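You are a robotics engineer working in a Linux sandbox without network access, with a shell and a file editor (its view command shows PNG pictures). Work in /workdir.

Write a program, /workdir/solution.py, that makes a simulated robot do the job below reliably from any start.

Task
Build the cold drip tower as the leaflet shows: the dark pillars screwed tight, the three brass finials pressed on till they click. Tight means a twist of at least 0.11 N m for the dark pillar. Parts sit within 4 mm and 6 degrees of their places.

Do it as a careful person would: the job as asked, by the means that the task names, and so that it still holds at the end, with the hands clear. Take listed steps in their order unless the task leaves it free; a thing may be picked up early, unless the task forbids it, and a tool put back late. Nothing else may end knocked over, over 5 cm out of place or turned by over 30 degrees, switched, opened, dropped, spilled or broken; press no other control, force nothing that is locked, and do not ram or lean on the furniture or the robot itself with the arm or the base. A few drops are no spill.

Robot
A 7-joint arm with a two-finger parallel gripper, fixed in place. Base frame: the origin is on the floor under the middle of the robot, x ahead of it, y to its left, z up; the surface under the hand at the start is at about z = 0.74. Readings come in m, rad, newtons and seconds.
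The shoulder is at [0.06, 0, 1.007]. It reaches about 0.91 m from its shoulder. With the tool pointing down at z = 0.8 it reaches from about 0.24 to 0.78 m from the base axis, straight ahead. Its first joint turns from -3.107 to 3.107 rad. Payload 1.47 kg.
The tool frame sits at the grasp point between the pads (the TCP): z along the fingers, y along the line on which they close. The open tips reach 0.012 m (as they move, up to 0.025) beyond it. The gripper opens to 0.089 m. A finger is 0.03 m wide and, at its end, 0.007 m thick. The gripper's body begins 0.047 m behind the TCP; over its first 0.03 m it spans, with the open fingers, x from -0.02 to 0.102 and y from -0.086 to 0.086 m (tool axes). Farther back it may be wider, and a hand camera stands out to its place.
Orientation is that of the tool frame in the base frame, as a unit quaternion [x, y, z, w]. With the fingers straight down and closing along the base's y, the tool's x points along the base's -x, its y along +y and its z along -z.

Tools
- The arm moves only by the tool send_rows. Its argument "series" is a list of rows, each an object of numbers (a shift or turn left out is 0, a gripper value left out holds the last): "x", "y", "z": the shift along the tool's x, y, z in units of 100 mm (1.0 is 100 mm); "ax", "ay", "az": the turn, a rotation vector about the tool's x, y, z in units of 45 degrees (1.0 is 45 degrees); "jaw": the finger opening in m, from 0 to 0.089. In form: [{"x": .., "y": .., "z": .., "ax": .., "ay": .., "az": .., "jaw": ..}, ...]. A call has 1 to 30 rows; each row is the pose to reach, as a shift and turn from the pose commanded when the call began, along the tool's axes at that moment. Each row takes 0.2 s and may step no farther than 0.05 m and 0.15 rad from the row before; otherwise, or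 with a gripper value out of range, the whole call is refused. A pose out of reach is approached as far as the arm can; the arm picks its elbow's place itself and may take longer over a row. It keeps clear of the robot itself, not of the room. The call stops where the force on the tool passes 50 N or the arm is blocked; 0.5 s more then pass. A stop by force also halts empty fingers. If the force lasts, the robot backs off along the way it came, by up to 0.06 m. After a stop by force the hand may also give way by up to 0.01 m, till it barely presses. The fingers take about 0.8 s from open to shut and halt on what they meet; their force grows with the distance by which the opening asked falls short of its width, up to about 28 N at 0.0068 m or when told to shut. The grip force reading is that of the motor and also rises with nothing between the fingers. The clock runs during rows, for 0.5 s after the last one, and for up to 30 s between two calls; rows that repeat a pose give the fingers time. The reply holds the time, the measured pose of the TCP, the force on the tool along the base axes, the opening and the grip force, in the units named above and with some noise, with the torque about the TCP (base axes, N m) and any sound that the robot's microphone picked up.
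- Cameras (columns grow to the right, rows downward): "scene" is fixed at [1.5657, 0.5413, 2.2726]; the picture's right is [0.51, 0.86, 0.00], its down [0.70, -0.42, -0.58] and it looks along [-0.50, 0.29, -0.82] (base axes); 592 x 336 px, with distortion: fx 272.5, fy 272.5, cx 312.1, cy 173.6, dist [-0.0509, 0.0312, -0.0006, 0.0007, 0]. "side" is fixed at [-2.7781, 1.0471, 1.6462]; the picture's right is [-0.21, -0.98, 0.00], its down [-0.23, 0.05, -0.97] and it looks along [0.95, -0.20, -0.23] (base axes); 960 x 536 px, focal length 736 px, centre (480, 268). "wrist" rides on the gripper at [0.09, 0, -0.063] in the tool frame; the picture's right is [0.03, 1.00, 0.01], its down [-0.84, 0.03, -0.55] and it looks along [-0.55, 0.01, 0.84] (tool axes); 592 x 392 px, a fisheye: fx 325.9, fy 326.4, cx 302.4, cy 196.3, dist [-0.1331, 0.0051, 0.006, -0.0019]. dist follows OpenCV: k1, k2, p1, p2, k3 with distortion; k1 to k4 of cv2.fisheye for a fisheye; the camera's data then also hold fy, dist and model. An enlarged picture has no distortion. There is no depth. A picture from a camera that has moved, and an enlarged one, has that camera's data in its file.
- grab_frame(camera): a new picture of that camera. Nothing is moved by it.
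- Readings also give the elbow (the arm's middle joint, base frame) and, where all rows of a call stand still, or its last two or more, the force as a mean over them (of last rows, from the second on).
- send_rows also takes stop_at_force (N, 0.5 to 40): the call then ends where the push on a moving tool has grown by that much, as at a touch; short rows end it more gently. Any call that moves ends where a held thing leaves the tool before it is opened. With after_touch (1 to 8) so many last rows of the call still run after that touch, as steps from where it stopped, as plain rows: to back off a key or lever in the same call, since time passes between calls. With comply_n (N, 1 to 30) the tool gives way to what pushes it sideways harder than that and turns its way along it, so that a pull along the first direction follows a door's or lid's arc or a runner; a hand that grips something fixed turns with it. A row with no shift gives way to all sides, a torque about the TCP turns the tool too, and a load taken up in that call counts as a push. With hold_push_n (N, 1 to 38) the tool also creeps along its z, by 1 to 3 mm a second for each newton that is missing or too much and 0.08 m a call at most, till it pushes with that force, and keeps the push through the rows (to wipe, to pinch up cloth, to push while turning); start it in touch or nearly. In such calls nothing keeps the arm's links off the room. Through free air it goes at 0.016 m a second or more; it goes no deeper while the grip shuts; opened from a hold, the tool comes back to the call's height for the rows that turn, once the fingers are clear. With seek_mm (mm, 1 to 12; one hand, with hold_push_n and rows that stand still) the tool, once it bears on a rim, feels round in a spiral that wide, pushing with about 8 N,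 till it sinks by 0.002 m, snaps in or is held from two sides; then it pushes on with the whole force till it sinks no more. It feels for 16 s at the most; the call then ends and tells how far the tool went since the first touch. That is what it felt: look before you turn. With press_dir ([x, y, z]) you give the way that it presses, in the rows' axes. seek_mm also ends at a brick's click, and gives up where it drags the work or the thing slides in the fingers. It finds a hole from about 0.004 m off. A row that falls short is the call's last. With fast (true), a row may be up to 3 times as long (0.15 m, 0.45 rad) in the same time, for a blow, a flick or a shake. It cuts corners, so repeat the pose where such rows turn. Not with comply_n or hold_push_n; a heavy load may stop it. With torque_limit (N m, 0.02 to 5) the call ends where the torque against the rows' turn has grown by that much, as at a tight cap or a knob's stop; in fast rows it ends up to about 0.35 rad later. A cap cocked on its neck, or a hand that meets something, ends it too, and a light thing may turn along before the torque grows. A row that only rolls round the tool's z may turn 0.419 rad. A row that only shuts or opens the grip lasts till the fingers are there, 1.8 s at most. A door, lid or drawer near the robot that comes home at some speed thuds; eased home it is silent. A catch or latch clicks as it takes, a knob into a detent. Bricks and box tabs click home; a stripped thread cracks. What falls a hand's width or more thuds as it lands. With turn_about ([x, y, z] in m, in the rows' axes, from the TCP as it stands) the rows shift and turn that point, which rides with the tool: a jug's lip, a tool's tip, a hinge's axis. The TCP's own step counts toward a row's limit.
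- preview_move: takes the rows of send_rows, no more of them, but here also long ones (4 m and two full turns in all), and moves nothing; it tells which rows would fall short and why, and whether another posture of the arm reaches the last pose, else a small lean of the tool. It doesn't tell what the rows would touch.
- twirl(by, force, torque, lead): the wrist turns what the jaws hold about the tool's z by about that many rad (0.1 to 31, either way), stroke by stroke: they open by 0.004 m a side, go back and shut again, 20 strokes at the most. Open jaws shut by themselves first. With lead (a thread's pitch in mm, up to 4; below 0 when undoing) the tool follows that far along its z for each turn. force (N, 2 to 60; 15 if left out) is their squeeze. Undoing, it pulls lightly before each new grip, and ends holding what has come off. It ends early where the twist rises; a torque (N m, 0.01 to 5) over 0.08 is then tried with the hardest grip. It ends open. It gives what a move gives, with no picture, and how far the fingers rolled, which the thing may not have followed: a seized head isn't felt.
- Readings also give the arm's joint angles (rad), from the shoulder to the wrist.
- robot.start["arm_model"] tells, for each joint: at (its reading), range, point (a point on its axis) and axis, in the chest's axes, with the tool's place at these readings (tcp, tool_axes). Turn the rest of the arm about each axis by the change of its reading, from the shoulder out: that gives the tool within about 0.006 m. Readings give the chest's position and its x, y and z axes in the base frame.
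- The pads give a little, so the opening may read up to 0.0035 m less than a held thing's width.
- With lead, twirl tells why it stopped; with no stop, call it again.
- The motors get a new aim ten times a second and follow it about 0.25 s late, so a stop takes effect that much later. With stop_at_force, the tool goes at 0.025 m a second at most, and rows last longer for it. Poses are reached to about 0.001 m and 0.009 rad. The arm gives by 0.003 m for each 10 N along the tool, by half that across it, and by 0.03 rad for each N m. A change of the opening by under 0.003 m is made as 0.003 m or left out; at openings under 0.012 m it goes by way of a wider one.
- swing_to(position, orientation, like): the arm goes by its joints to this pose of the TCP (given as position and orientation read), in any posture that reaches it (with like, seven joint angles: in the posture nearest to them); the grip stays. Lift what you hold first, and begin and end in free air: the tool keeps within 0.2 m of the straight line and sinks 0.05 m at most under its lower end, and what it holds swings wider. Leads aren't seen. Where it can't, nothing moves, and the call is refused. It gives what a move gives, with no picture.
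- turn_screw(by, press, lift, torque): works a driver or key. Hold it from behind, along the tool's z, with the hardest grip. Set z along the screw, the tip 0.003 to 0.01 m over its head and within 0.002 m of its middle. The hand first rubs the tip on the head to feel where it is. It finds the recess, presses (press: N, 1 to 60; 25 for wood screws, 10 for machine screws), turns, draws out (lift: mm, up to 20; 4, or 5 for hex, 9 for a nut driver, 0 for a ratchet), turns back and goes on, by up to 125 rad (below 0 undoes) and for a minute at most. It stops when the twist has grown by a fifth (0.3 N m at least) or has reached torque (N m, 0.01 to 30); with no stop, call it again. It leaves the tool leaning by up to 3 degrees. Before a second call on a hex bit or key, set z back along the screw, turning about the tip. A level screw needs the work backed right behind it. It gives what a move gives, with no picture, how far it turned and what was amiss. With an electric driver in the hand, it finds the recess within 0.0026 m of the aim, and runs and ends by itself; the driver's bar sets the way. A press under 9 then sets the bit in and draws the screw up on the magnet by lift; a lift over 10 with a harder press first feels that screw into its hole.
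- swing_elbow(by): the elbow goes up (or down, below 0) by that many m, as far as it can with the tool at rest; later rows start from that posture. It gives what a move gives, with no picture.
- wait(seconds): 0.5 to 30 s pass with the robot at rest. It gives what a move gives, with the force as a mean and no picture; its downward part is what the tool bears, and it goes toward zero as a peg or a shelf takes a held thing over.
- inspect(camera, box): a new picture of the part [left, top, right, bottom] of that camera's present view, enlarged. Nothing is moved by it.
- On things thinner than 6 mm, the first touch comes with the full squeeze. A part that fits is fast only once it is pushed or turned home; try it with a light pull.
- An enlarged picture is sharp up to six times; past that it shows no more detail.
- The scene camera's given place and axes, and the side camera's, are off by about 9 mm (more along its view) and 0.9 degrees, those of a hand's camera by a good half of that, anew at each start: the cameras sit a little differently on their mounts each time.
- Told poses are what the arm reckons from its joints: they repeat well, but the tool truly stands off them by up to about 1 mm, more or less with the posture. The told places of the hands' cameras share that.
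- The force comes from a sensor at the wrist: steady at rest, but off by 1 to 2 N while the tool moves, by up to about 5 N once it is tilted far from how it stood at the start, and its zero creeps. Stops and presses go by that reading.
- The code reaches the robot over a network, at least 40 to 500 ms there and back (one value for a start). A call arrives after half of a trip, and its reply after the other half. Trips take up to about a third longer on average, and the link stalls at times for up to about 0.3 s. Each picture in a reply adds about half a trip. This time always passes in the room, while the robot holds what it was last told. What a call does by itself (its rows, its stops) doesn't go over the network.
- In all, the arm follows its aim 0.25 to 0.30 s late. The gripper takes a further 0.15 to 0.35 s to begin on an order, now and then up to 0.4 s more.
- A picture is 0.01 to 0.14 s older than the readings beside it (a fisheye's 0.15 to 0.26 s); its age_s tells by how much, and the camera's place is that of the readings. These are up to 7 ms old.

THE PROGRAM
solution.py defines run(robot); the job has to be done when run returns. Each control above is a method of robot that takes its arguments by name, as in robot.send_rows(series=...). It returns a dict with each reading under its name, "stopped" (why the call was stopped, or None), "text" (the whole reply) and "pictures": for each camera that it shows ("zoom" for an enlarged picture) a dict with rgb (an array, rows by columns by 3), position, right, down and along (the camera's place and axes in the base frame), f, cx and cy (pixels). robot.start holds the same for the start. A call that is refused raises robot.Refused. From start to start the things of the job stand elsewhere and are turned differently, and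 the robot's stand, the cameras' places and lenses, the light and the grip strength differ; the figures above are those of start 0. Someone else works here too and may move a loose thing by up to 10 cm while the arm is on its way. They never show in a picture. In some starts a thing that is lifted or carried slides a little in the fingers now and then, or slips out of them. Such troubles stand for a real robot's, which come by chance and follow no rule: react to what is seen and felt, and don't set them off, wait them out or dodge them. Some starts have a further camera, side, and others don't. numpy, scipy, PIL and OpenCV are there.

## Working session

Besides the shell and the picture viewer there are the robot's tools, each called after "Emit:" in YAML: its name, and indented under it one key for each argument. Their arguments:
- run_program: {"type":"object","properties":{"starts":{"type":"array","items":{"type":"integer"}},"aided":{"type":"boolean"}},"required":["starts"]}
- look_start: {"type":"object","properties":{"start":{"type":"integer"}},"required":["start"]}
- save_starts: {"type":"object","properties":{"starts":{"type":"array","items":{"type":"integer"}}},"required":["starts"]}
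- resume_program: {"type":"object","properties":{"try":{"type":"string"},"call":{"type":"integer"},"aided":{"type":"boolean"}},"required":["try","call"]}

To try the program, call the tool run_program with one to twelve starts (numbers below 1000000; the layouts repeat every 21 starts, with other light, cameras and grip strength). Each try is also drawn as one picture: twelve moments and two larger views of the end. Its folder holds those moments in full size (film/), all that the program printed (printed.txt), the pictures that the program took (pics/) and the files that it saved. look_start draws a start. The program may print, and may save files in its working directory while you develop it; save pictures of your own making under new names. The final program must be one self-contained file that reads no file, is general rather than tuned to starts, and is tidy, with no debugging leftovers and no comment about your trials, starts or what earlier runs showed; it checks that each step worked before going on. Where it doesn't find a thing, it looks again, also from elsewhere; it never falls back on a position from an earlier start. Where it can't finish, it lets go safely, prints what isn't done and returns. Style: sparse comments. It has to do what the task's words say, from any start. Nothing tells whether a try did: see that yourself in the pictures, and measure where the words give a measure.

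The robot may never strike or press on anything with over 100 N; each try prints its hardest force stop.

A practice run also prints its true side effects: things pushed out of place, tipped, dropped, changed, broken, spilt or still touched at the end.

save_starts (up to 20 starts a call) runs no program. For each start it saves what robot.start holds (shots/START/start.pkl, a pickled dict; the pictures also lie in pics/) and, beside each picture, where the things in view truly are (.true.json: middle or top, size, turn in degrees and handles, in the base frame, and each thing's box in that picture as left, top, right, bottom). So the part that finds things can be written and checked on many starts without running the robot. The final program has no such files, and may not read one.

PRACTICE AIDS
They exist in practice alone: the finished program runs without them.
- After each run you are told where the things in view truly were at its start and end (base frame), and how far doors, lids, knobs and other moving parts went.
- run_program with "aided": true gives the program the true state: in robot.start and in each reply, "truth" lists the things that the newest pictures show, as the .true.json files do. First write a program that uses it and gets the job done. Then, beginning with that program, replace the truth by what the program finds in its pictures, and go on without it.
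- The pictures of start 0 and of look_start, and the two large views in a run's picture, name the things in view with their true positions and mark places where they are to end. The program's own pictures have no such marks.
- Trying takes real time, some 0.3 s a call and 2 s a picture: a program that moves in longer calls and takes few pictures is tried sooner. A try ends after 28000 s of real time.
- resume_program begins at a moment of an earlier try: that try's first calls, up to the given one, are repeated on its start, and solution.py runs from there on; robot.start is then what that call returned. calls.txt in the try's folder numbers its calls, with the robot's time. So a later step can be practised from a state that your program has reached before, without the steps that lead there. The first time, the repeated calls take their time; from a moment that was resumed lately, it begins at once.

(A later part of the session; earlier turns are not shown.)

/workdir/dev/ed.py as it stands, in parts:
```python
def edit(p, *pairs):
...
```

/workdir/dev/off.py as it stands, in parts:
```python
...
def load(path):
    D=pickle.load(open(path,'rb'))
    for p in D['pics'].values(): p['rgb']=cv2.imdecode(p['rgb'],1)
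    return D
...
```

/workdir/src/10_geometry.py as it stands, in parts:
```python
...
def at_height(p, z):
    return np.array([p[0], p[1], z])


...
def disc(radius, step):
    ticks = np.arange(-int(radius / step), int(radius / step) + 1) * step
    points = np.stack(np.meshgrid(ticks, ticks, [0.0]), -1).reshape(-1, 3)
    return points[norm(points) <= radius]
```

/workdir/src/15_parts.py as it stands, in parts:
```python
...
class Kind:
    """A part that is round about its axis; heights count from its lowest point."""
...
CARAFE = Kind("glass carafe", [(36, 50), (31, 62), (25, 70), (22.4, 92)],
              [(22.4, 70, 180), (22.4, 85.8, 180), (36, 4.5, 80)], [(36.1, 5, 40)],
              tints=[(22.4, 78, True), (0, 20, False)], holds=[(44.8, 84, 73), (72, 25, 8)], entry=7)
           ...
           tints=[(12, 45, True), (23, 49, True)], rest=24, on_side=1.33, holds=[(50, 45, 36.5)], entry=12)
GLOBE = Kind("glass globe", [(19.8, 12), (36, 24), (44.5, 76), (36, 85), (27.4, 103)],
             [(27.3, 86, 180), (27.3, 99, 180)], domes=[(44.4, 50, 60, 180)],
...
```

```bash
cd /workdir && cat dev/hooks.py dev/mk.sh dev/drops.py dev/t_hunt.py dev/rp.py dev/sm.py dev/ed.py dev/pic.py dev/ln.sh; ls runs | tail -30; cat dev/lay.py
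```

```text
# ======== practice hooks
import pickle, time, traceback, os
np.set_printoptions(suppress=True, linewidth=200)
_f = lambda v, k=1e3, n=1: str(np.round(np.asarray(v, float) * k, n).tolist()).replace(' ', '')
class _Robot:
    def __init__(s, r): s.r = r; s.start = r.start; s.Refused = r.Refused; s.n = 0; s.truth = r.start.get('truth'); s.log = open('log.txt', 'w')
    def __getattr__(s, name):
        def call(**k):
            s.n += 1
            r = getattr(s.r, name)(**k)
            if r.get('truth'): s.truth = r['truth']
            who = '>'.join(f.name for f in traceback.extract_stack()[:-1] if f.name in _NAMES)[-44:]
            if name == 'preview_move' and ('short by' in r['text']): _say('  preview', s.n, r['text'][:160])
            if 'position' in r:
                std = ('time_s', 'position', 'orientation', 'force', 'torque', 'grip_', 'joint', 'elbow', 'chest', 'mean force', 'truth')
                extra = ' '.join(l for l in r['text'].split('\n') if not l.startswith(std))
                opts = {a: b for a, b in k.items() if a not in ('series', 'press_dir', 'position', 'orientation', 'like')}
                print(f"#{s.n} {r['time_s']:.0f}s {who} {name if name != 'send_rows' else len(k['series'])} {opts or ''} p{_f(r['position'])} F{_f(r.get('mean force', r['force']), 1)} T{_f(r['torque'], 1, 2)} w{r['grip_width']*1e3:.1f} q{_f(r['joint angles'], 1)} {extra[:260]}", file=s.log, flush=True)
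                if name == 'twirl' or 'heard' in extra or 'reach' in extra or (r['stopped'] and 'stop_at_force' not in k): _say('  ' + name, s.n, k.get('hold_push_n', ''), _f(r['force'], 1), extra[:120])
            return r
        return call
_NAMES = {n for c in (Builder, Eye, Hand) for n in vars(c)} - {'build', 'install', 'follow', 'line'}
_R = None
def _say(*a):
    print(*a, file=_R.log, flush=True)
def _draw(v, parts, name):
    im = np.asarray(v.picture['rgb'])[..., ::-1].copy(); im[v.clear < 0.5, 0] = 120
    for p in parts:
        for u in outline(p, v, 3)[0][0]:
            if abs(u).max() < 5000: cv2.circle(im, tuple(int(x) for x in np.round(u * 8)), 7, (255, 0, 255), -1, cv2.LINE_AA, 3)
    cv2.imwrite(f'v{_R.n:04d}_{name}.jpg', im)
def _wrap(cls, name, after):
    old = getattr(cls, name)
    def new(self, *a, **k):
        pre = copy.deepcopy(a[0].foot) if a and isinstance(a[0], Part) else copy.copy(getattr(getattr(self, 'hand', None), 'held', None))
        r = old(self, *a, **k); after(self, r, pre, *a); return r
    setattr(cls, name, new)
def _view(s, v, pre, p):
    s.last = v
    q = dict(p); q['rgb'] = cv2.imencode('.png', p['rgb'])[1]
    pickle.dump(dict(q, pose=s.hand.pose, jaw=s.hand.opening, q=s.hand.joints, mount=s.mount, state=_state(s.room, s, s.hand)), open(f'p{_R.n:04d}.pkl', 'wb'))
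_short = lambda p: p.kind.name.split()[0 if 'pillar' in p.kind.name else -1]
_last = [0]; _refine = refine
def refine(*a, **k):
    r = _refine(*a, **k); _last[0] = r.score; return r
def _seek(s, r, pre, *a):
    p = s.room.loose[0] if r else None; _say('  seek', _R.n, p and (_short(p), round(float(p.score), 2), _f(p.middle, 1e3, 0), _f(p.axis, 1, 2)))
def _confirm(s, r, pre, p, *a):
    _draw(s.last, [r or p], 'see_' + _short(p)); _say('  confirm', _R.n, _short(p), r and (round(float(r.score), 2), _f(r.middle), 'moved', _f(r.foot - pre), 'axis', _f(r.axis, 1, 3)))
def _measure(s, r, pre, p, *a):
    r, p = bool(r), r or p.placed(p.foot, score=_last[0])
    _draw(s.last, [p], 'tower_' + _short(p)); _say('  measure', _R.n, _short(p), r, round(float(p.score), 2), _f(p.foot), 'moved', _f(p.foot - pre), 'axis', _f(p.axis[:2], 1, 3), 'spin', _f(bearing(p.axes[:, 0]), 57.3))
def _held(s, r, pre, *a):
    h = s.hand.held; _draw(s.last, [h.carried(s.hand.pose)], 'held_' + _short(h)); _say('  held', _R.n, _short(h), round(float(h.score), 2), 'foot moved', _f(h.foot - pre.foot), 'turned', _f(turn_of(h.axes @ pre.axes.T), 1, 3))
def _stock(s, r, pre, *a):
    _say('  stock', [(_short(p), round(float(p.score), 2), _f(p.middle[:2], 1e3, 0)) for p in s.room.loose])
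def _cal(s, r, pre, *a):
    _say('  cal', len(a[1]), _f(s.mount), 'base', _f(r.foot), round(r.size * 1e3, 4))
_P = lambda p: p and (p.kind.name, p.size, p.foot, p.axes, p.score)
_K = {k.name: k for k in KIT + [BASE]}
_U = lambda t: t and Part(_K[t[0]], *t[1:])
def _state(room, eye, hand):
    return dict(table=room.table, fixtures=room.fixtures, loose=[_P(p) for p in room.loose], tower=[_P(p) for p in room.tower], mount=eye.mount, neutral=eye.neutral, held=_P(hand.held), aim=hand.aim, n=_R.n)
for _n, _a in (('view', _view), ('confirm', _confirm), ('measure', _measure), ('measure_held', _held), ('take_stock', _stock), ('seek', _seek), ('calibrate', _cal)): _wrap(Eye, _n, _a)
_al = Builder.aligned
def _aligned(s, t):
    s.hand.goal = _al(s, t); return s.hand.goal
Builder.aligned = _aligned
_feel = Hand.feel
def _felt(s, *a, **k):
    r = _feel(s, *a, **k)
    if traceback.extract_stack()[-2].name == 'lower': _say('  lowered', _R.n, r, _f(s.pose[0] - s.goal[0]), 'F', _f(s.reading['force'], 1))
    return r
Hand.feel = _felt
_init = Trouble.__init__
def _trouble(s, *a): _init(s, *a); _say('  TROUBLE', _R.n, *a)
Trouble.__init__ = _trouble
class _Stop(BaseException): pass
_install = Builder.install
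def _inst(s, seat):
    k = len(s.room.tower)
    pickle.dump(_state(s.room, s.eye, s.hand), open(f'state{k}.pkl', 'wb')); _say(f'STEP {k} {seat.kind.name} after call {_R.n} cpu {time.process_time():.0f}')
    if k > _LAST: raise _Stop
    return _install(s, seat)
Builder.install = _inst
_run = run
def run(robot):
    global _R
    _R = _Robot(robot)
    try:
        if _RESUME:
            st = pickle.load(open(_RESUME, 'rb')); first = pickle.load(open(os.path.dirname(_RESUME) + '/start.pkl', 'rb')); now = _R.start; _R.start = first
            pickle.dump(first, open('start.pkl', 'wb'))
            def survey(eye):
                room, hand = eye.room, eye.hand; hand.note(now); _R.n = st['n']
                room.table, room.fixtures, room.loose, room.tower = st['table'], st['fixtures'], [_U(p) for p in st['loose']], [_U(p) for p in st['tower']]
                eye.mount, eye.neutral, hand.held, hand.aim = st['mount'], st['neutral'], _U(st['held']), st['aim']; eye.lens.remount(eye.mount)
            Eye.survey = survey
        else:
            pickle.dump(dict(robot.start), open('start.pkl', 'wb'))
        _run(_R); _say('END', _R.n)
    except _Stop: pass
    except Exception: _say(traceback.format_exc()); print(traceback.format_exc().splitlines()[-1])
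#!/bin/bash
# mk.sh LAST [try step]
cd /workdir
R=None; [ -n "$2" ] && R="'/workdir/runs/$2/state$3.pkl'" && grep "^STEP $3 " runs/$2/log.txt
( cat src/*.py; echo; echo "_LAST=$1; _RESUME=$R"; cat dev/hooks.py ) > solution.py && python3 -c "exec(open('solution.py').read())"

# ======== practice: let go of each part somewhere on its way and look at where it lands
def _build(s):
    rng = np.random.default_rng(int(abs(s.hand.pose[0][1]) * 1e6)); hand, eye, room = s.hand, s.eye, s.room
    eye.survey(); base = room.tower[0]; cases = []
    pickle.dump(_state(room, eye, hand), open('state1.pkl', 'wb'))
    plan = [(CARAFE, 28), (TUBE, 134), (BASKET, 159), (GLOBE, 299), (COVER, 395), (CUP, 262), (FINIAL, 286), (FINIAL, 286), (DARK, 18), (SHELF, 136), (FINIAL, 286), (PALE, 146), (DARK, 18), (SHELF, 276), (PALE, 146), (DARK, 18)]
    for kind, h in plan:
        _say(f'STEP {len(cases)} {kind.name} after call {_R.n} cpu {time.process_time():.0f}')
        try:
            target = Part(kind, base.size, base.pillar_places(h)[0] if kind in (DARK, PALE, FINIAL) else base.at(h))
            if not any(p.kind is kind for p in room.loose): continue
            s.pick(target)
            follow = hand.follow
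            skip = [rng.random() < 0.55]
            def dropping(poses, **k):
                if skip.pop() if skip else False:
                    if norm((hand.held.carried(poses[-1]).foot - target.foot)[:2]) > 0.03: return follow(poses)
                if kind in (GLOBE, TUBE, CARAFE): poses = [p for p in poses if hand.held.carried(p).foot[2] < room.table + 0.17]
                poses = poses + poses[-1:] * 2
                n = int(rng.integers(1, max(2, len(poses) - 3))); first = max(0, n - 24)
                if first: follow(poses[:first])
                rows = hand.rows(poses[first:n + 3]); rows[n - first - 1]['jaw'] = min(OPEN, hand.opening + 0.012)
                s.missing = hand.held.carried(poses[n]); hand.held = None
                hand.note(_R.send_rows(series=rows)); raise _Stop
            hand.follow = dropping
            try: s.bring(target)
            except _Stop: pass
            finally: del hand.follow
            part = s.missing; first = _R.n
            azimuth, radius = eye.arm.azimuth(part.middle), eye.arm.reach(part.middle); T = []
            for a in azimuth + np.linspace(-0.2, 0.2, 5) / radius:
                if eye.sweep([a], np.clip(radius, 0.42, 0.66), 0.42): T += [t for t in _R.truth if t['name'] == kind.name]
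            known = [p.middle for p in room.loose if p.kind is kind] + [np.array(c['truth']['centre']) for c in cases if c['kind'] == kind.name]
            T = [t for t in T if all(norm(np.array(t['centre']) - m) > 0.012 for m in known)]
            if not T:
                eye.go(eye.viewpoint(at_height(part.middle, room.table), 0.36)); eye.zoom([part.placed(at_height(part.middle, room.table))], 0.15)
                T = [t for t in _R.truth if t['name'] == kind.name and all(norm(np.array(t['centre']) - m) > 0.012 for m in known)]
            if not T: _say('DROP', kind.name, _f(part.foot - room.table * UP, 1e3, 0), 'GONE'); continue
            t = T[0]; c = np.array(t['centre']); mid = _R.n
            _say('DROP', kind.name, _f(part.foot - room.table * UP, 1e3, 0), '->', _f(c - room.table * UP, 1e3, 0), 'went', _f(norm((c - part.foot)[:2]), 1e3, 0), 'tilt', t['tilt'])
            if c[2] < room.table: continue
            for roll in (-1.7, 0, 1.7):
                if any(eye.go(eye.viewpoint(c, d, roll, lean)) for d in (0.27, 0.33) for lean in (0, 0.3)):
                    eye.zoom([Part(FINIAL, base.size, c - 0.012 * UP)], 0.03 if kind is FINIAL else 0.09)
            cases.append(dict(kind=kind.name, truth=t, lost=_P(part), wide=(first, mid), close=(mid, _R.n), all=_R.truth)); pickle.dump(cases, open('cases.pkl', 'wb'))
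            room.fixtures.append(post(at_height(c, room.table), t['foot_top_z'][1] - room.table, kind.radius * base.size))
        except (Trouble, _R.Refused) as e:
            _say('  skipped', e); s.release()
Builder.build = _build
exec(open('/workdir/dev/rp.py').read())
ims=[]
for r in sys.argv[1:]:
    r,_,ks=r.partition(':')
    C=pickle.load(open(rdir(r)+'/cases.pkl','rb'))
    for k,c in enumerate(C):
        if ks and str(k) not in ks.split(','): continue
        ns=[n for n in range(c['close'][0]+1,c['close'][1]+1) if os.path.exists(rdir(r)+f'/p{n:04d}.pkl')]
        if not ns: continue
        B=[replay(r,n) for n in ns]; views=[b.v for b in B]; b=B[0]; t=c['truth']
        part=Part(KINDS[c['kind']],b.room.tower[0].size,np.zeros(3)); t0=time.time()
        spots=np.vstack([at_height(t['centre'],t['foot_top_z'][0]+dz)+disc(0.025,0.003) for dz in (-0.008,-0.004,0,0.004,0.008)])
        F=hunt(part,views,spots,3); G=[refine(f,views,[3*MM]*3+[0.1]*3) for f in F]; g=max(G,key=lambda g:g.score)
        print(r,k,c['kind'],len(views),[(round(float(f.score),2),round(float(h.score),2),int(np.degrees(angle_between(h.axis,g.axis)))) for f,h in zip(F,G)],'err',_f(g.middle-t['centre'],1e3,0),'tilt',int(np.degrees(g.tilt)),t['tilt'],f'{time.time()-t0:.0f}s')
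        ims.append(draw(views[len(views)//2],[g]))
mont(ims,'/tmp/a.png',5,380)
exec(open('/workdir/dev/off.py').read())
_U=lambda t:t and Part(KINDS[t[0]],*t[1:]); _say=print
_f = lambda v, k=1e3, n=1: str(np.round(np.asarray(v, float) * k, n).tolist()).replace(' ', '')
def rdir(run): return sorted(glob.glob(f'/workdir/runs/{run}')+glob.glob(f'/workdir/runs/{run}_*'))[0]
def builder(run,st):
    class R: start=pickle.load(open(rdir(run)+'/start.pkl','rb'))
    if isinstance(st,int): st=pickle.load(open(rdir(run)+f'/state{st}.pkl','rb'))
    b=Builder(R); room,eye,hand=b.room,b.eye,b.hand
    room.table, room.fixtures, room.loose, room.tower = st['table'], st['fixtures'], [_U(p) for p in st['loose']], [_U(p) for p in st['tower']]
    eye.mount, eye.neutral, hand.held, hand.aim = st['mount'], st['neutral'], _U(st['held']), st['aim']; eye.lens.remount(eye.mount); hand.pose=hand.aim
    return b
def replay(run,n):
    p=pickle.load(open(rdir(run)+f'/p{n:04d}.pkl','rb')); p['rgb']=cv2.imdecode(p['rgb'],1); b=builder(run,p['state'])
    b.hand.pose,b.hand.opening,b.hand.joints=p['pose'],p['jaw'],p['q']; b.v=b.eye.view(p); b.eye.zoom=lambda *a,**k:b.v; b.eye.frame=lambda:b.v
    return b
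import sys,glob,re
# compact summary of logs: one token group per step
for r in sys.argv[1:]:
  for d in sorted(glob.glob(f'/workdir/runs/{r}*')):
    out=[]
    try: L=open(d+'/log.txt').read().split('\n')
    except FileNotFoundError: continue
    for l in L:
        w=l.replace("'",'').replace('(',' ').replace(', ',' ').split()
        if not w or l[0]=='#': continue
        if w[0]=='STEP': out.append(f'|{w[1]}'+(w[2] if w[3]=='pillar' else w[w.index("after")-1])[:3])
        elif w[0]=='confirm': out.append('c'+w[3].lstrip('0') if w[3]=='None' or float(w[3])<0.7 else '')
        elif w[0]=='held':
            mv=max(abs(x) for x in eval(w[6])); out.append(f'h{w[1]}:{w[3]}/{mv}' if float(w[3])<0.7 or mv>2.5 else '')
        elif w[0]=='measure':
            mv=max(abs(x) for x in eval(w[7])); out.append(f'm{w[1]}{w[2][:3]}:{w[3][0]}{w[4]}/{mv}' if (w[3]=='False' and w[2]!='cup') or 0<float(w[4])<0.6 or mv>2.2 else '')
        elif w[0]=='lowered': out.append(str(eval(w[3])[2]))
        elif w[0]=='twirl':
            m=re.search(r'rolled: (\S+)',l); out.append('tw'+(f'{float(m[1]):.1f}' if m else '?')+('!' if 'torque asked' in l else '['+l.split('stopped:')[1]+']' if 'stopped' in l else ''))
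        elif w[0]=='swing_to': out.append('U')
        elif w[0]=='cal': out.append('s'+w[-1])
        elif w[0]=='stock': out.append('stock')
        elif w[0]=='preview': out.append('P'+w[1] if 'short by' in l else '')
        elif w[0]=='send_rows' and 'heard' in l: out.append(l.split('heard: ')[1][:30]+'@'+(w[2] if w[2][0]!='[' else '#'+w[1]))
        elif w[0] in('seek','TROUBLE','END','send_rows') or re.match(r'\S*(Error|Trouble|Refused)',l): out.append('<'+l.strip()[:110]+'>')
    print(d.split('/')[-1],' '.join(o for o in out if o),'\n')
def edit(p, *pairs):
    import glob
    p=glob.glob(f'/workdir/src/*{p}.py')[0] if '/' not in p else p
    s=open(p).read()
    for a,b in pairs:
        if isinstance(a,tuple):
            i=s.index(a[0]); j=s.index(a[1],i) if a[1] else len(s); s=s[:i]+b+s[j:]
        else:
            assert s.count(a)==1,(s.count(a),a); s=s.replace(a,b)
    open(p,'w').write(s)
import sys,glob,pickle,cv2
sys.path.insert(0,'/workdir/dev')
from mont import mont
# pic.py cols size run:call ...   (overlay if there is one, else the raw picture)
ims=[]
for a in sys.argv[3:]:
    if ':' in a: r,a=a.split(':')
    n=int(a); d=glob.glob(f'/workdir/runs/{r}')[0]; f=glob.glob(f'{d}/v{n:04d}*')
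    if not f: n=max(k for k in [int(x[-8:-4]) for x in glob.glob(f'{d}/p*.pkl')] if k<=n)
    im=cv2.imread(f[-1]) if f else cv2.imdecode(pickle.load(open(f'{d}/p{n:04d}.pkl','rb'))['rgb'],1)[...,::-1].copy()
    h,w=im.shape[:2]
    if h>w: im=cv2.copyMakeBorder(im,0,0,0,h-w,0)
    cv2.putText(im,f'{r} {n}',(4,22),0,0.8,(0,255,255),2); ims.append(im)
mont(ims,'/tmp/a.png',int(sys.argv[1]),int(sys.argv[2]))
#!/bin/bash
# ln.sh run from to [width]: all log lines between two calls
awk -v a=$2 -v b=$3 '/^#/{n=substr($1,2)+0} n>=a && n<=b' /workdir/runs/$1/log.txt | sed "s/'//g; s/, / /g; s/ T\[[^]]*\]//; s/look_down_on>hover>//; s/>go_along//; s/stopped in row \([0-9]*\): the force on the tool changed.*/touch\1/; s/stop_at_force: //" | cut -c1-${4:-170}
011_start2
011_start20
011_start25
011_start29
011_start3
011_start30
011_start35
011_start6
011_start7
012_start3
013_start3
014_start3
015_start3
016_start3
017_start3
018_start3
019_start3
020_start15
020_start18
020_start2
020_start9
021_start15
021_start18
021_start2
021_start9
022_start15
023_start15
024_start2
024_start30
024_start9
import json,glob,numpy as np,sys
for k in range(21):
    T={}
    for f in glob.glob(f'shots/{k}/**/*.true.json',recursive=True):
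        d=json.load(open(f))
        things=d if isinstance(d,list) else d.get('things',d)
        for t in things:
            if 'centre' in t: T[(t['name'],tuple(np.round(t['centre'],3)))]=t
    r=lambda t:round(float(np.hypot(t['centre'][0]-0.06,t['centre'][1])),2)
    b=[t for (n,_),t in T.items() if n=='tower base'][0]
    print(k,'s',round(b['size'][0]/0.178,2),'base',r(b),'dark',sorted(r(t) for (n,_),t in T.items() if n=='dark pillar'),'cup',[r(t) for (n,_),t in T.items() if 'cup' in n])
```

View /workdir/start0/pics/000_scene.png

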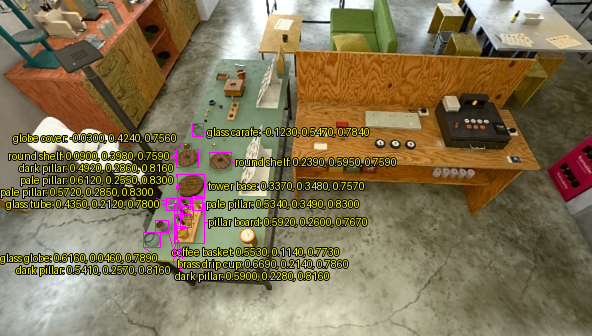

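View /workdir/start0/pics/000_wrist.png

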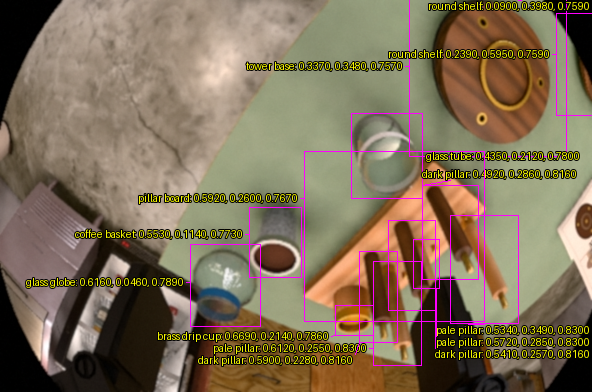

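```bash
cd /workdir && cat dev/off.py dev/mont.py && cat > /tmp/c.py <<'E'
import pickle,glob,os
for r in sorted(glob.glob('/workdir/runs/02[234]*/cases.pkl')):
    for k,c in enumerate(pickle.load(open(r,'rb'))):
        d=os.path.dirname(r)
        print(d[-11:],k,c['kind'],[n for n in range(c['close'][0]+1,c['close'][1]+1) if os.path.exists(d+f'/p{n:04d}.pkl')],c['truth']['tilt'],c['truth']['foot_top_z'],c['truth']['size'])
E
python3 /tmp/c.py
```

```text
import pickle,glob,sys,time,json,os
sys.path.insert(0,'/workdir/dev')
for f in sorted(glob.glob('/workdir/src/*.py')): exec(compile(open(f).read(),f,'exec'))
from mont import mont
np.set_printoptions(suppress=True,linewidth=200)
def load(path):
    D=pickle.load(open(path,'rb'))
    for p in D['pics'].values(): p['rgb']=cv2.imdecode(p['rgb'],1)
    return D
def mkview(p,mount=np.zeros(6)):
    v=View(p,mount); b=finger_balls(p['jaw']); b=np.vstack([b,b*[1,-1,1,1]]); b[:,:3]=p['pose'][0]+b[:,:3]@p['pose'][1].T; b[:,3]+=0.003; v.hide(b); v.joints=np.array(p['q']); return v
def draw(v,parts,k=1):
    im=np.asarray(v.picture['rgb'])[...,::-1].copy(); im[v.clear<0.5]//=2; im[v.clear<0.5,0]+=60
    im=cv2.resize(im,None,fx=k,fy=k,interpolation=cv2.INTER_CUBIC)
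    for p in parts:
        px=(outline(p,v,3)[0][0]+0.5)*k-0.5
        for u in px:
            if abs(u).max()<5000: cv2.circle(im,tuple(int(x) for x in np.round(u*8)),6,(255,0,255),-1,cv2.LINE_AA,3)
    return im
KINDS={k.name:k for k in [BASE,DARK,PALE,CARAFE,SHELF,TUBE,BASKET,CUP,GLOBE,COVER,FINIAL]}
import sys,cv2,numpy as np
def mont(files,out,cols=3,size=500,rot=False,crop=False,label=True):
    ims=[]
    for f in files:
        im=cv2.imread(f) if isinstance(f,str) else f
        if rot: im=im[::-1,::-1].copy()
        h,w=im.shape[:2]
        if crop and w>h: im=im[:,(w-h)//2:(w+h)//2]; h,w=im.shape[:2]
        k=size/w; im=cv2.resize(im,(size,int(h*k)),interpolation=cv2.INTER_AREA if k<1 else cv2.INTER_CUBIC)
        if label and isinstance(f,str): cv2.putText(im,'/'.join(f.split('/')[-2:])[-44:-4],(3,14),0,0.45,(0,255,255),1)
        ims.append(im)
    H=max(i.shape[0] for i in ims); rows=(len(ims)+cols-1)//cols
    M=np.zeros((rows*H,cols*size,3),np.uint8)
    for i,im in enumerate(ims): M[i//cols*H:i//cols*H+im.shape[0],i%cols*size:(i%cols+1)*size]=im
    cv2.imwrite(out,M)
if __name__=='__main__':
    out,cols,size,flags=sys.argv[1:5]
    mont(sys.argv[5:],out,int(cols),int(size),'r' in flags,'c' in flags,'n' not in flags)
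023_start15 0 globe cover [129, 131, 133] 0 [0.744, 0.78] [0.062, 0.062, 0.035]
023_start15 1 brass drip cup [156, 158, 160] 0 [0.77, 0.824] [0.054, 0.054, 0.054]
023_start15 2 dark pillar [215, 217, 219] 0 [0.767, 0.919] [0.023, 0.023, 0.152]
023_start15 3 round shelf [245, 247, 249] 18 [0.733, 0.82] [0.176, 0.176, 0.011]
023_start15 4 brass finial [273] 88 [0.739, 0.769] [0.02, 0.02, 0.026]
023_start15 5 pale pillar [298, 300, 302] 0 [0.766, 0.928] [0.023, 0.023, 0.162]
023_start15 6 dark pillar [324, 326, 328] 77 [0.739, 0.8] [0.023, 0.023, 0.152]
023_start15 7 round shelf [349, 351, 353] 25 [0.729, 0.842] [0.176, 0.176, 0.011]
023_start15 8 pale pillar [376, 378, 380] 90 [0.76, 0.793] [0.023, 0.023, 0.162]
023_start15 9 dark pillar [402, 404, 406] 90 [0.744, 0.767] [0.023, 0.023, 0.152]
/024_start2 0 glass tube [103, 105, 107] 79 [0.765, 0.847] [0.057, 0.057, 0.087]
/024_start2 1 coffee basket [132, 134, 136] 86 [0.733, 0.807] [0.057, 0.057, 0.071]
/024_start2 2 glass globe [160, 162, 164] 90 [0.726, 0.849] [0.091, 0.086, 0.105]
/024_start2 3 globe cover [188, 190, 192] 0 [0.744, 0.778] [0.059, 0.059, 0.034]
/024_start2 4 brass drip cup [219, 221, 223] 76 [0.727, 0.806] [0.051, 0.051, 0.051]
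/024_start2 5 brass finial [251, 253, 255] 86 [0.743, 0.764] [0.019, 0.019, 0.024]
/024_start2 6 dark pillar [301, 303, 305] 0 [0.754, 0.898] [0.021, 0.021, 0.144]
/024_start2 7 round shelf [331, 333, 335] 0 [0.757, 0.767] [0.167, 0.167, 0.01]
/024_start2 8 pale pillar [384, 386, 388] 0 [0.764, 0.919] [0.021, 0.021, 0.154]
/024_start2 9 dark pillar [413, 415, 417] 0 [0.754, 0.898] [0.021, 0.021, 0.144]
/024_start2 10 round shelf [439, 441, 443] 7 [0.742, 0.777] [0.167, 0.167, 0.01]
/024_start2 11 pale pillar [466, 468, 470] 0 [0.764, 0.919] [0.021, 0.021, 0.154]
/024_start2 12 dark pillar [493, 495, 497] 0 [0.754, 0.898] [0.021, 0.021, 0.144]
024_start30 0 glass carafe [80, 82, 84] 105 [0.71, 0.817] [0.067, 0.067, 0.085]
024_start30 1 coffee basket [127, 129, 131] 86 [0.722, 0.79] [0.052, 0.052, 0.065]
024_start30 2 glass globe [153, 155, 157] 57 [0.7, 0.846] [0.083, 0.079, 0.096]
024_start30 3 globe cover [182, 184, 186] 0 [0.733, 0.763] [0.054, 0.054, 0.031]
024_start30 4 brass finial [219, 221, 223] 86 [0.732, 0.751] [0.018, 0.018, 0.022]
024_start30 5 round shelf [271, 273, 275] 0 [0.765, 0.774] [0.152, 0.152, 0.009]
024_start30 6 pale pillar [299, 301, 303] 90 [0.73, 0.754] [0.02, 0.02, 0.14]
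/024_start9 0 glass carafe [85, 87, 89] 82 [0.726, 0.815] [0.067, 0.067, 0.085]
/024_start9 1 glass tube [112, 114, 116] 90 [0.731, 0.786] [0.052, 0.052, 0.079]
/024_start9 2 coffee basket [142, 144, 146] 86 [0.721, 0.792] [0.052, 0.052, 0.065]
/024_start9 3 glass globe [168, 170, 172] 96 [0.716, 0.828] [0.083, 0.079, 0.096]
/024_start9 4 globe cover [198, 200, 202] 50 [0.726, 0.79] [0.054, 0.054, 0.031]
/024_start9 5 brass drip cup [226] 0 [0.755, 0.801] [0.046, 0.046, 0.046]
/024_start9 6 brass finial [254, 256, 258] 86 [0.732, 0.751] [0.018, 0.018, 0.022]
/024_start9 7 dark pillar [281, 283, 285] 90 [0.729, 0.756] [0.02, 0.02, 0.131]
/024_start9 8 round shelf [311, 313, 315] 12 [0.739, 0.79] [0.152, 0.152, 0.009]
/024_start9 9 round shelf [401, 403, 405] 9 [0.73, 0.773] [0.152, 0.152, 0.009]
/024_start9 10 pale pillar [] 90 [0.73, 0.754] [0.02, 0.02, 0.14]
```

```bash
cd /workdir && python3 dev/pic.py 4 400 024_start2:160 162 164 219 024_start30:153 155 157 80 024_start9:168 170 172 85
```

```text
(no output)
```

View /tmp/a.png

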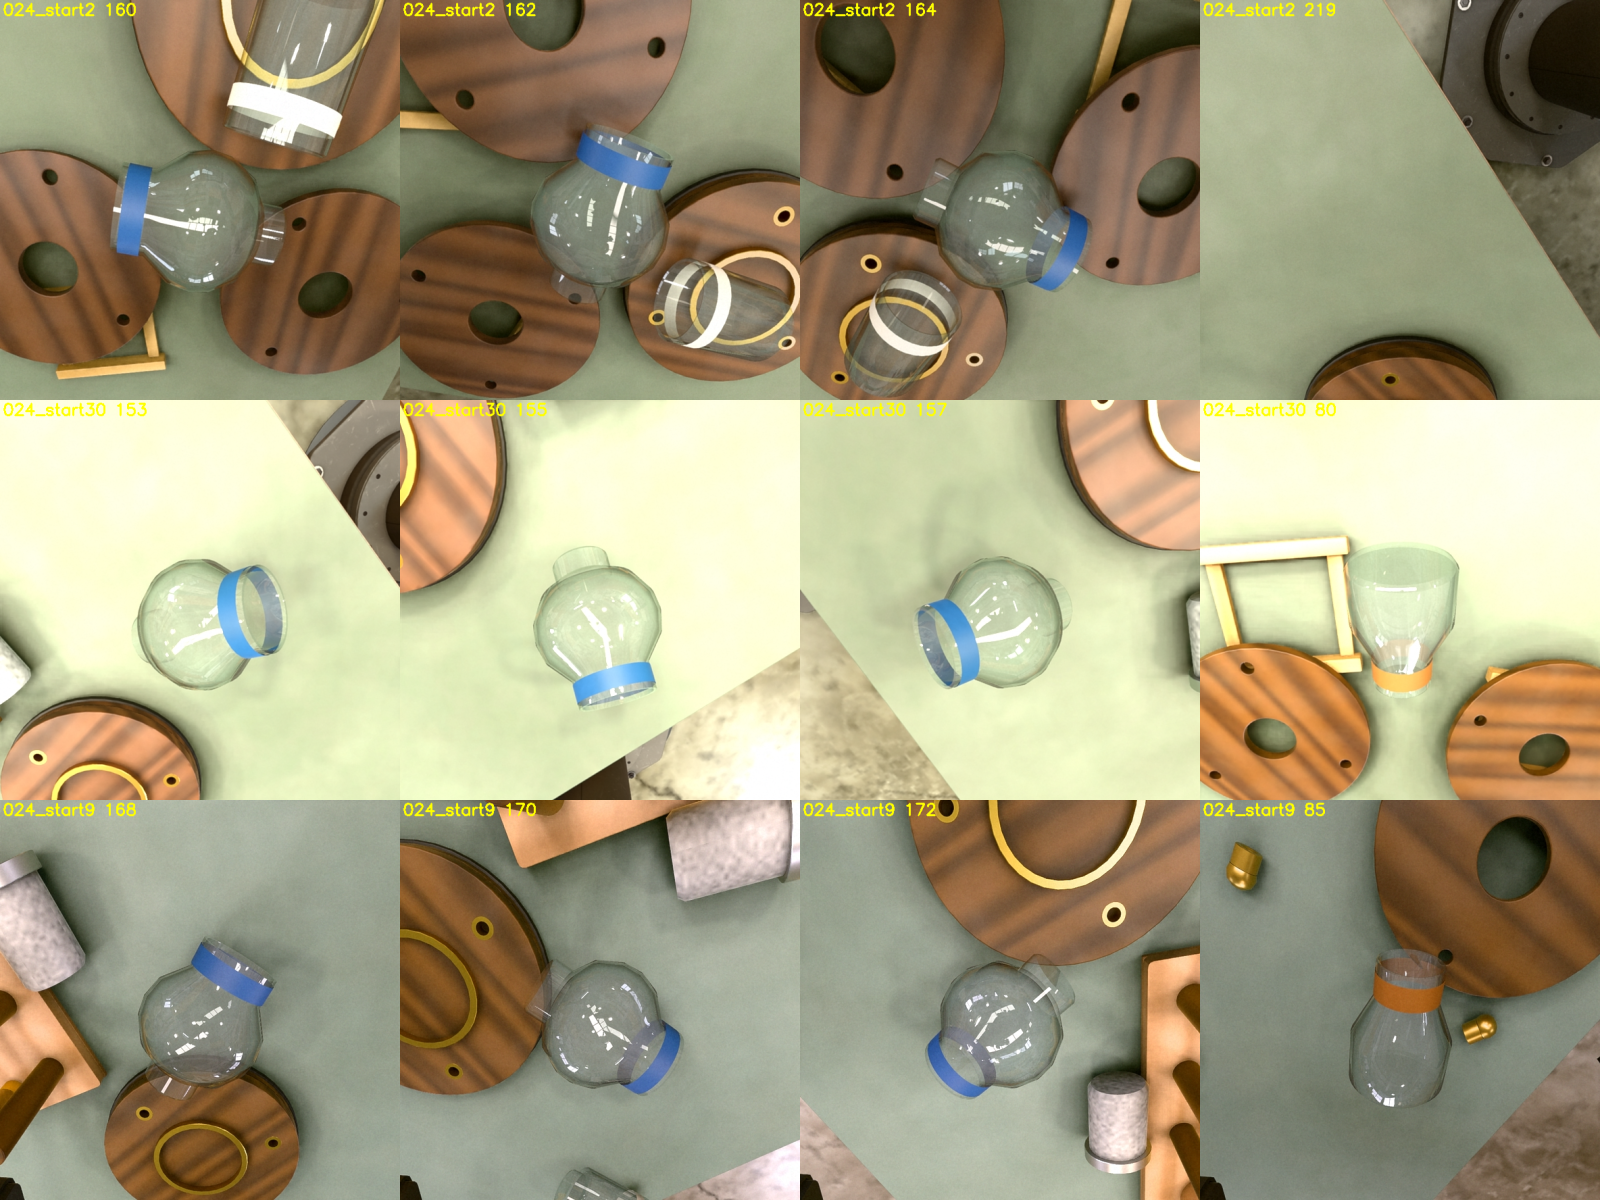

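```bash
cd /workdir && cat > /tmp/e.py <<'E'
exec(open('/workdir/dev/ed.py').read())
edit('/workdir/dev/t_hunt.py',("spots=np.vstack([at_height(t['centre'],t['foot_top_z'][0]+dz)+disc(0.025,0.003) for dz in (-0.008,-0.004,0,0.004,0.008)])","spots=np.vstack([at_height(t['centre'],b.room.table+dz)+disc(0.025,0.003) for dz in (-0.005,0,0,0.01,0.02,0.03)])"))
edit('parts',(('GLOBE = Kind','COVER ='),'''GLOBE = Kind("glass globe", [(19.8, 12), (28, 19), (37, 29), (44.5, 68), (39, 77), (33, 85), (27.4, 103)],
             [(27.3, 86, 180), (27.3, 99, 180)], [(27.3, 88, 97), (19.6, 3, 12)], [(44.4, 50, 60, 180)],
             tints=[(27.4, 92, False), (20, 50, False)], holds=[(54.4, 96, 86), (39.6, 5, -30)], entry=12)
'''),("[(36.1, 5, 40)],","[(36.1, 5, 40), (22.4, 73, 83)],"))
E
python3 /tmp/e.py && python3 dev/t_hunt.py 024_start2:2,3 024_start30:0,2,3 024_start9:0,3,4 023_start15:0,1
```

```text
024_start2 2 glass globe 3 [(0.51, 0.71, 0), (0.27, 0.45, 91), (0.25, 0.46, 89)] err [1.0,-0.0,1.0] tilt 89 90 4s
024_start2 3 globe cover 3 [(0.92, 0.95, 6), (0.91, 0.99, 0), (0.91, 0.92, 176)] err [0.0,0.0,-8.0] tilt 175 0 3s
024_start30 0 glass carafe 3 [(0.56, 0.76, 0), (0.31, 0.49, 90), (0.29, 0.47, 90)] err [-1.0,-1.0,-0.0] tilt 105 105 4s
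024_start30 2 glass globe 3 [(0.65, 0.76, 0), (0.32, 0.41, 129), (0.25, 0.38, 139)] err [-0.0,1.0,-1.0] tilt 56 57 4s
024_start30 3 globe cover 3 [(0.91, 0.97, 6), (0.91, 0.99, 175), (0.84, 0.99, 0)] err [-1.0,-1.0,-7.0] tilt 175 0 3s
024_start9 0 glass carafe 3 [(0.65, 0.86, 0), (0.24, 0.39, 84), (0.22, 0.39, 112)] err [-1.0,-1.0,2.0] tilt 82 82 4s
024_start9 3 glass globe 3 [(0.53, 0.76, 0), (0.33, 0.41, 79), (0.25, 0.41, 104)] err [-1.0,-1.0,1.0] tilt 95 96 4s
024_start9 4 globe cover 3 [(0.83, 0.74, 163), (0.83, 0.76, 0), (0.73, 0.68, 156)] err [-2.0,-1.0,1.0] tilt 48 50 3s
023_start15 0 globe cover 3 [(0.93, 0.95, 0), (0.92, 0.85, 177), (0.81, 0.93, 2)] err [0.0,-0.0,-7.0] tilt 178 0 3s
023_start15 1 brass drip cup 3 [(0.9, 0.98, 0), (0.73, 0.71, 130), (0.5, 0.56, 166)] err [0.0,-0.0,-1.0] tilt 0 0 3s
```

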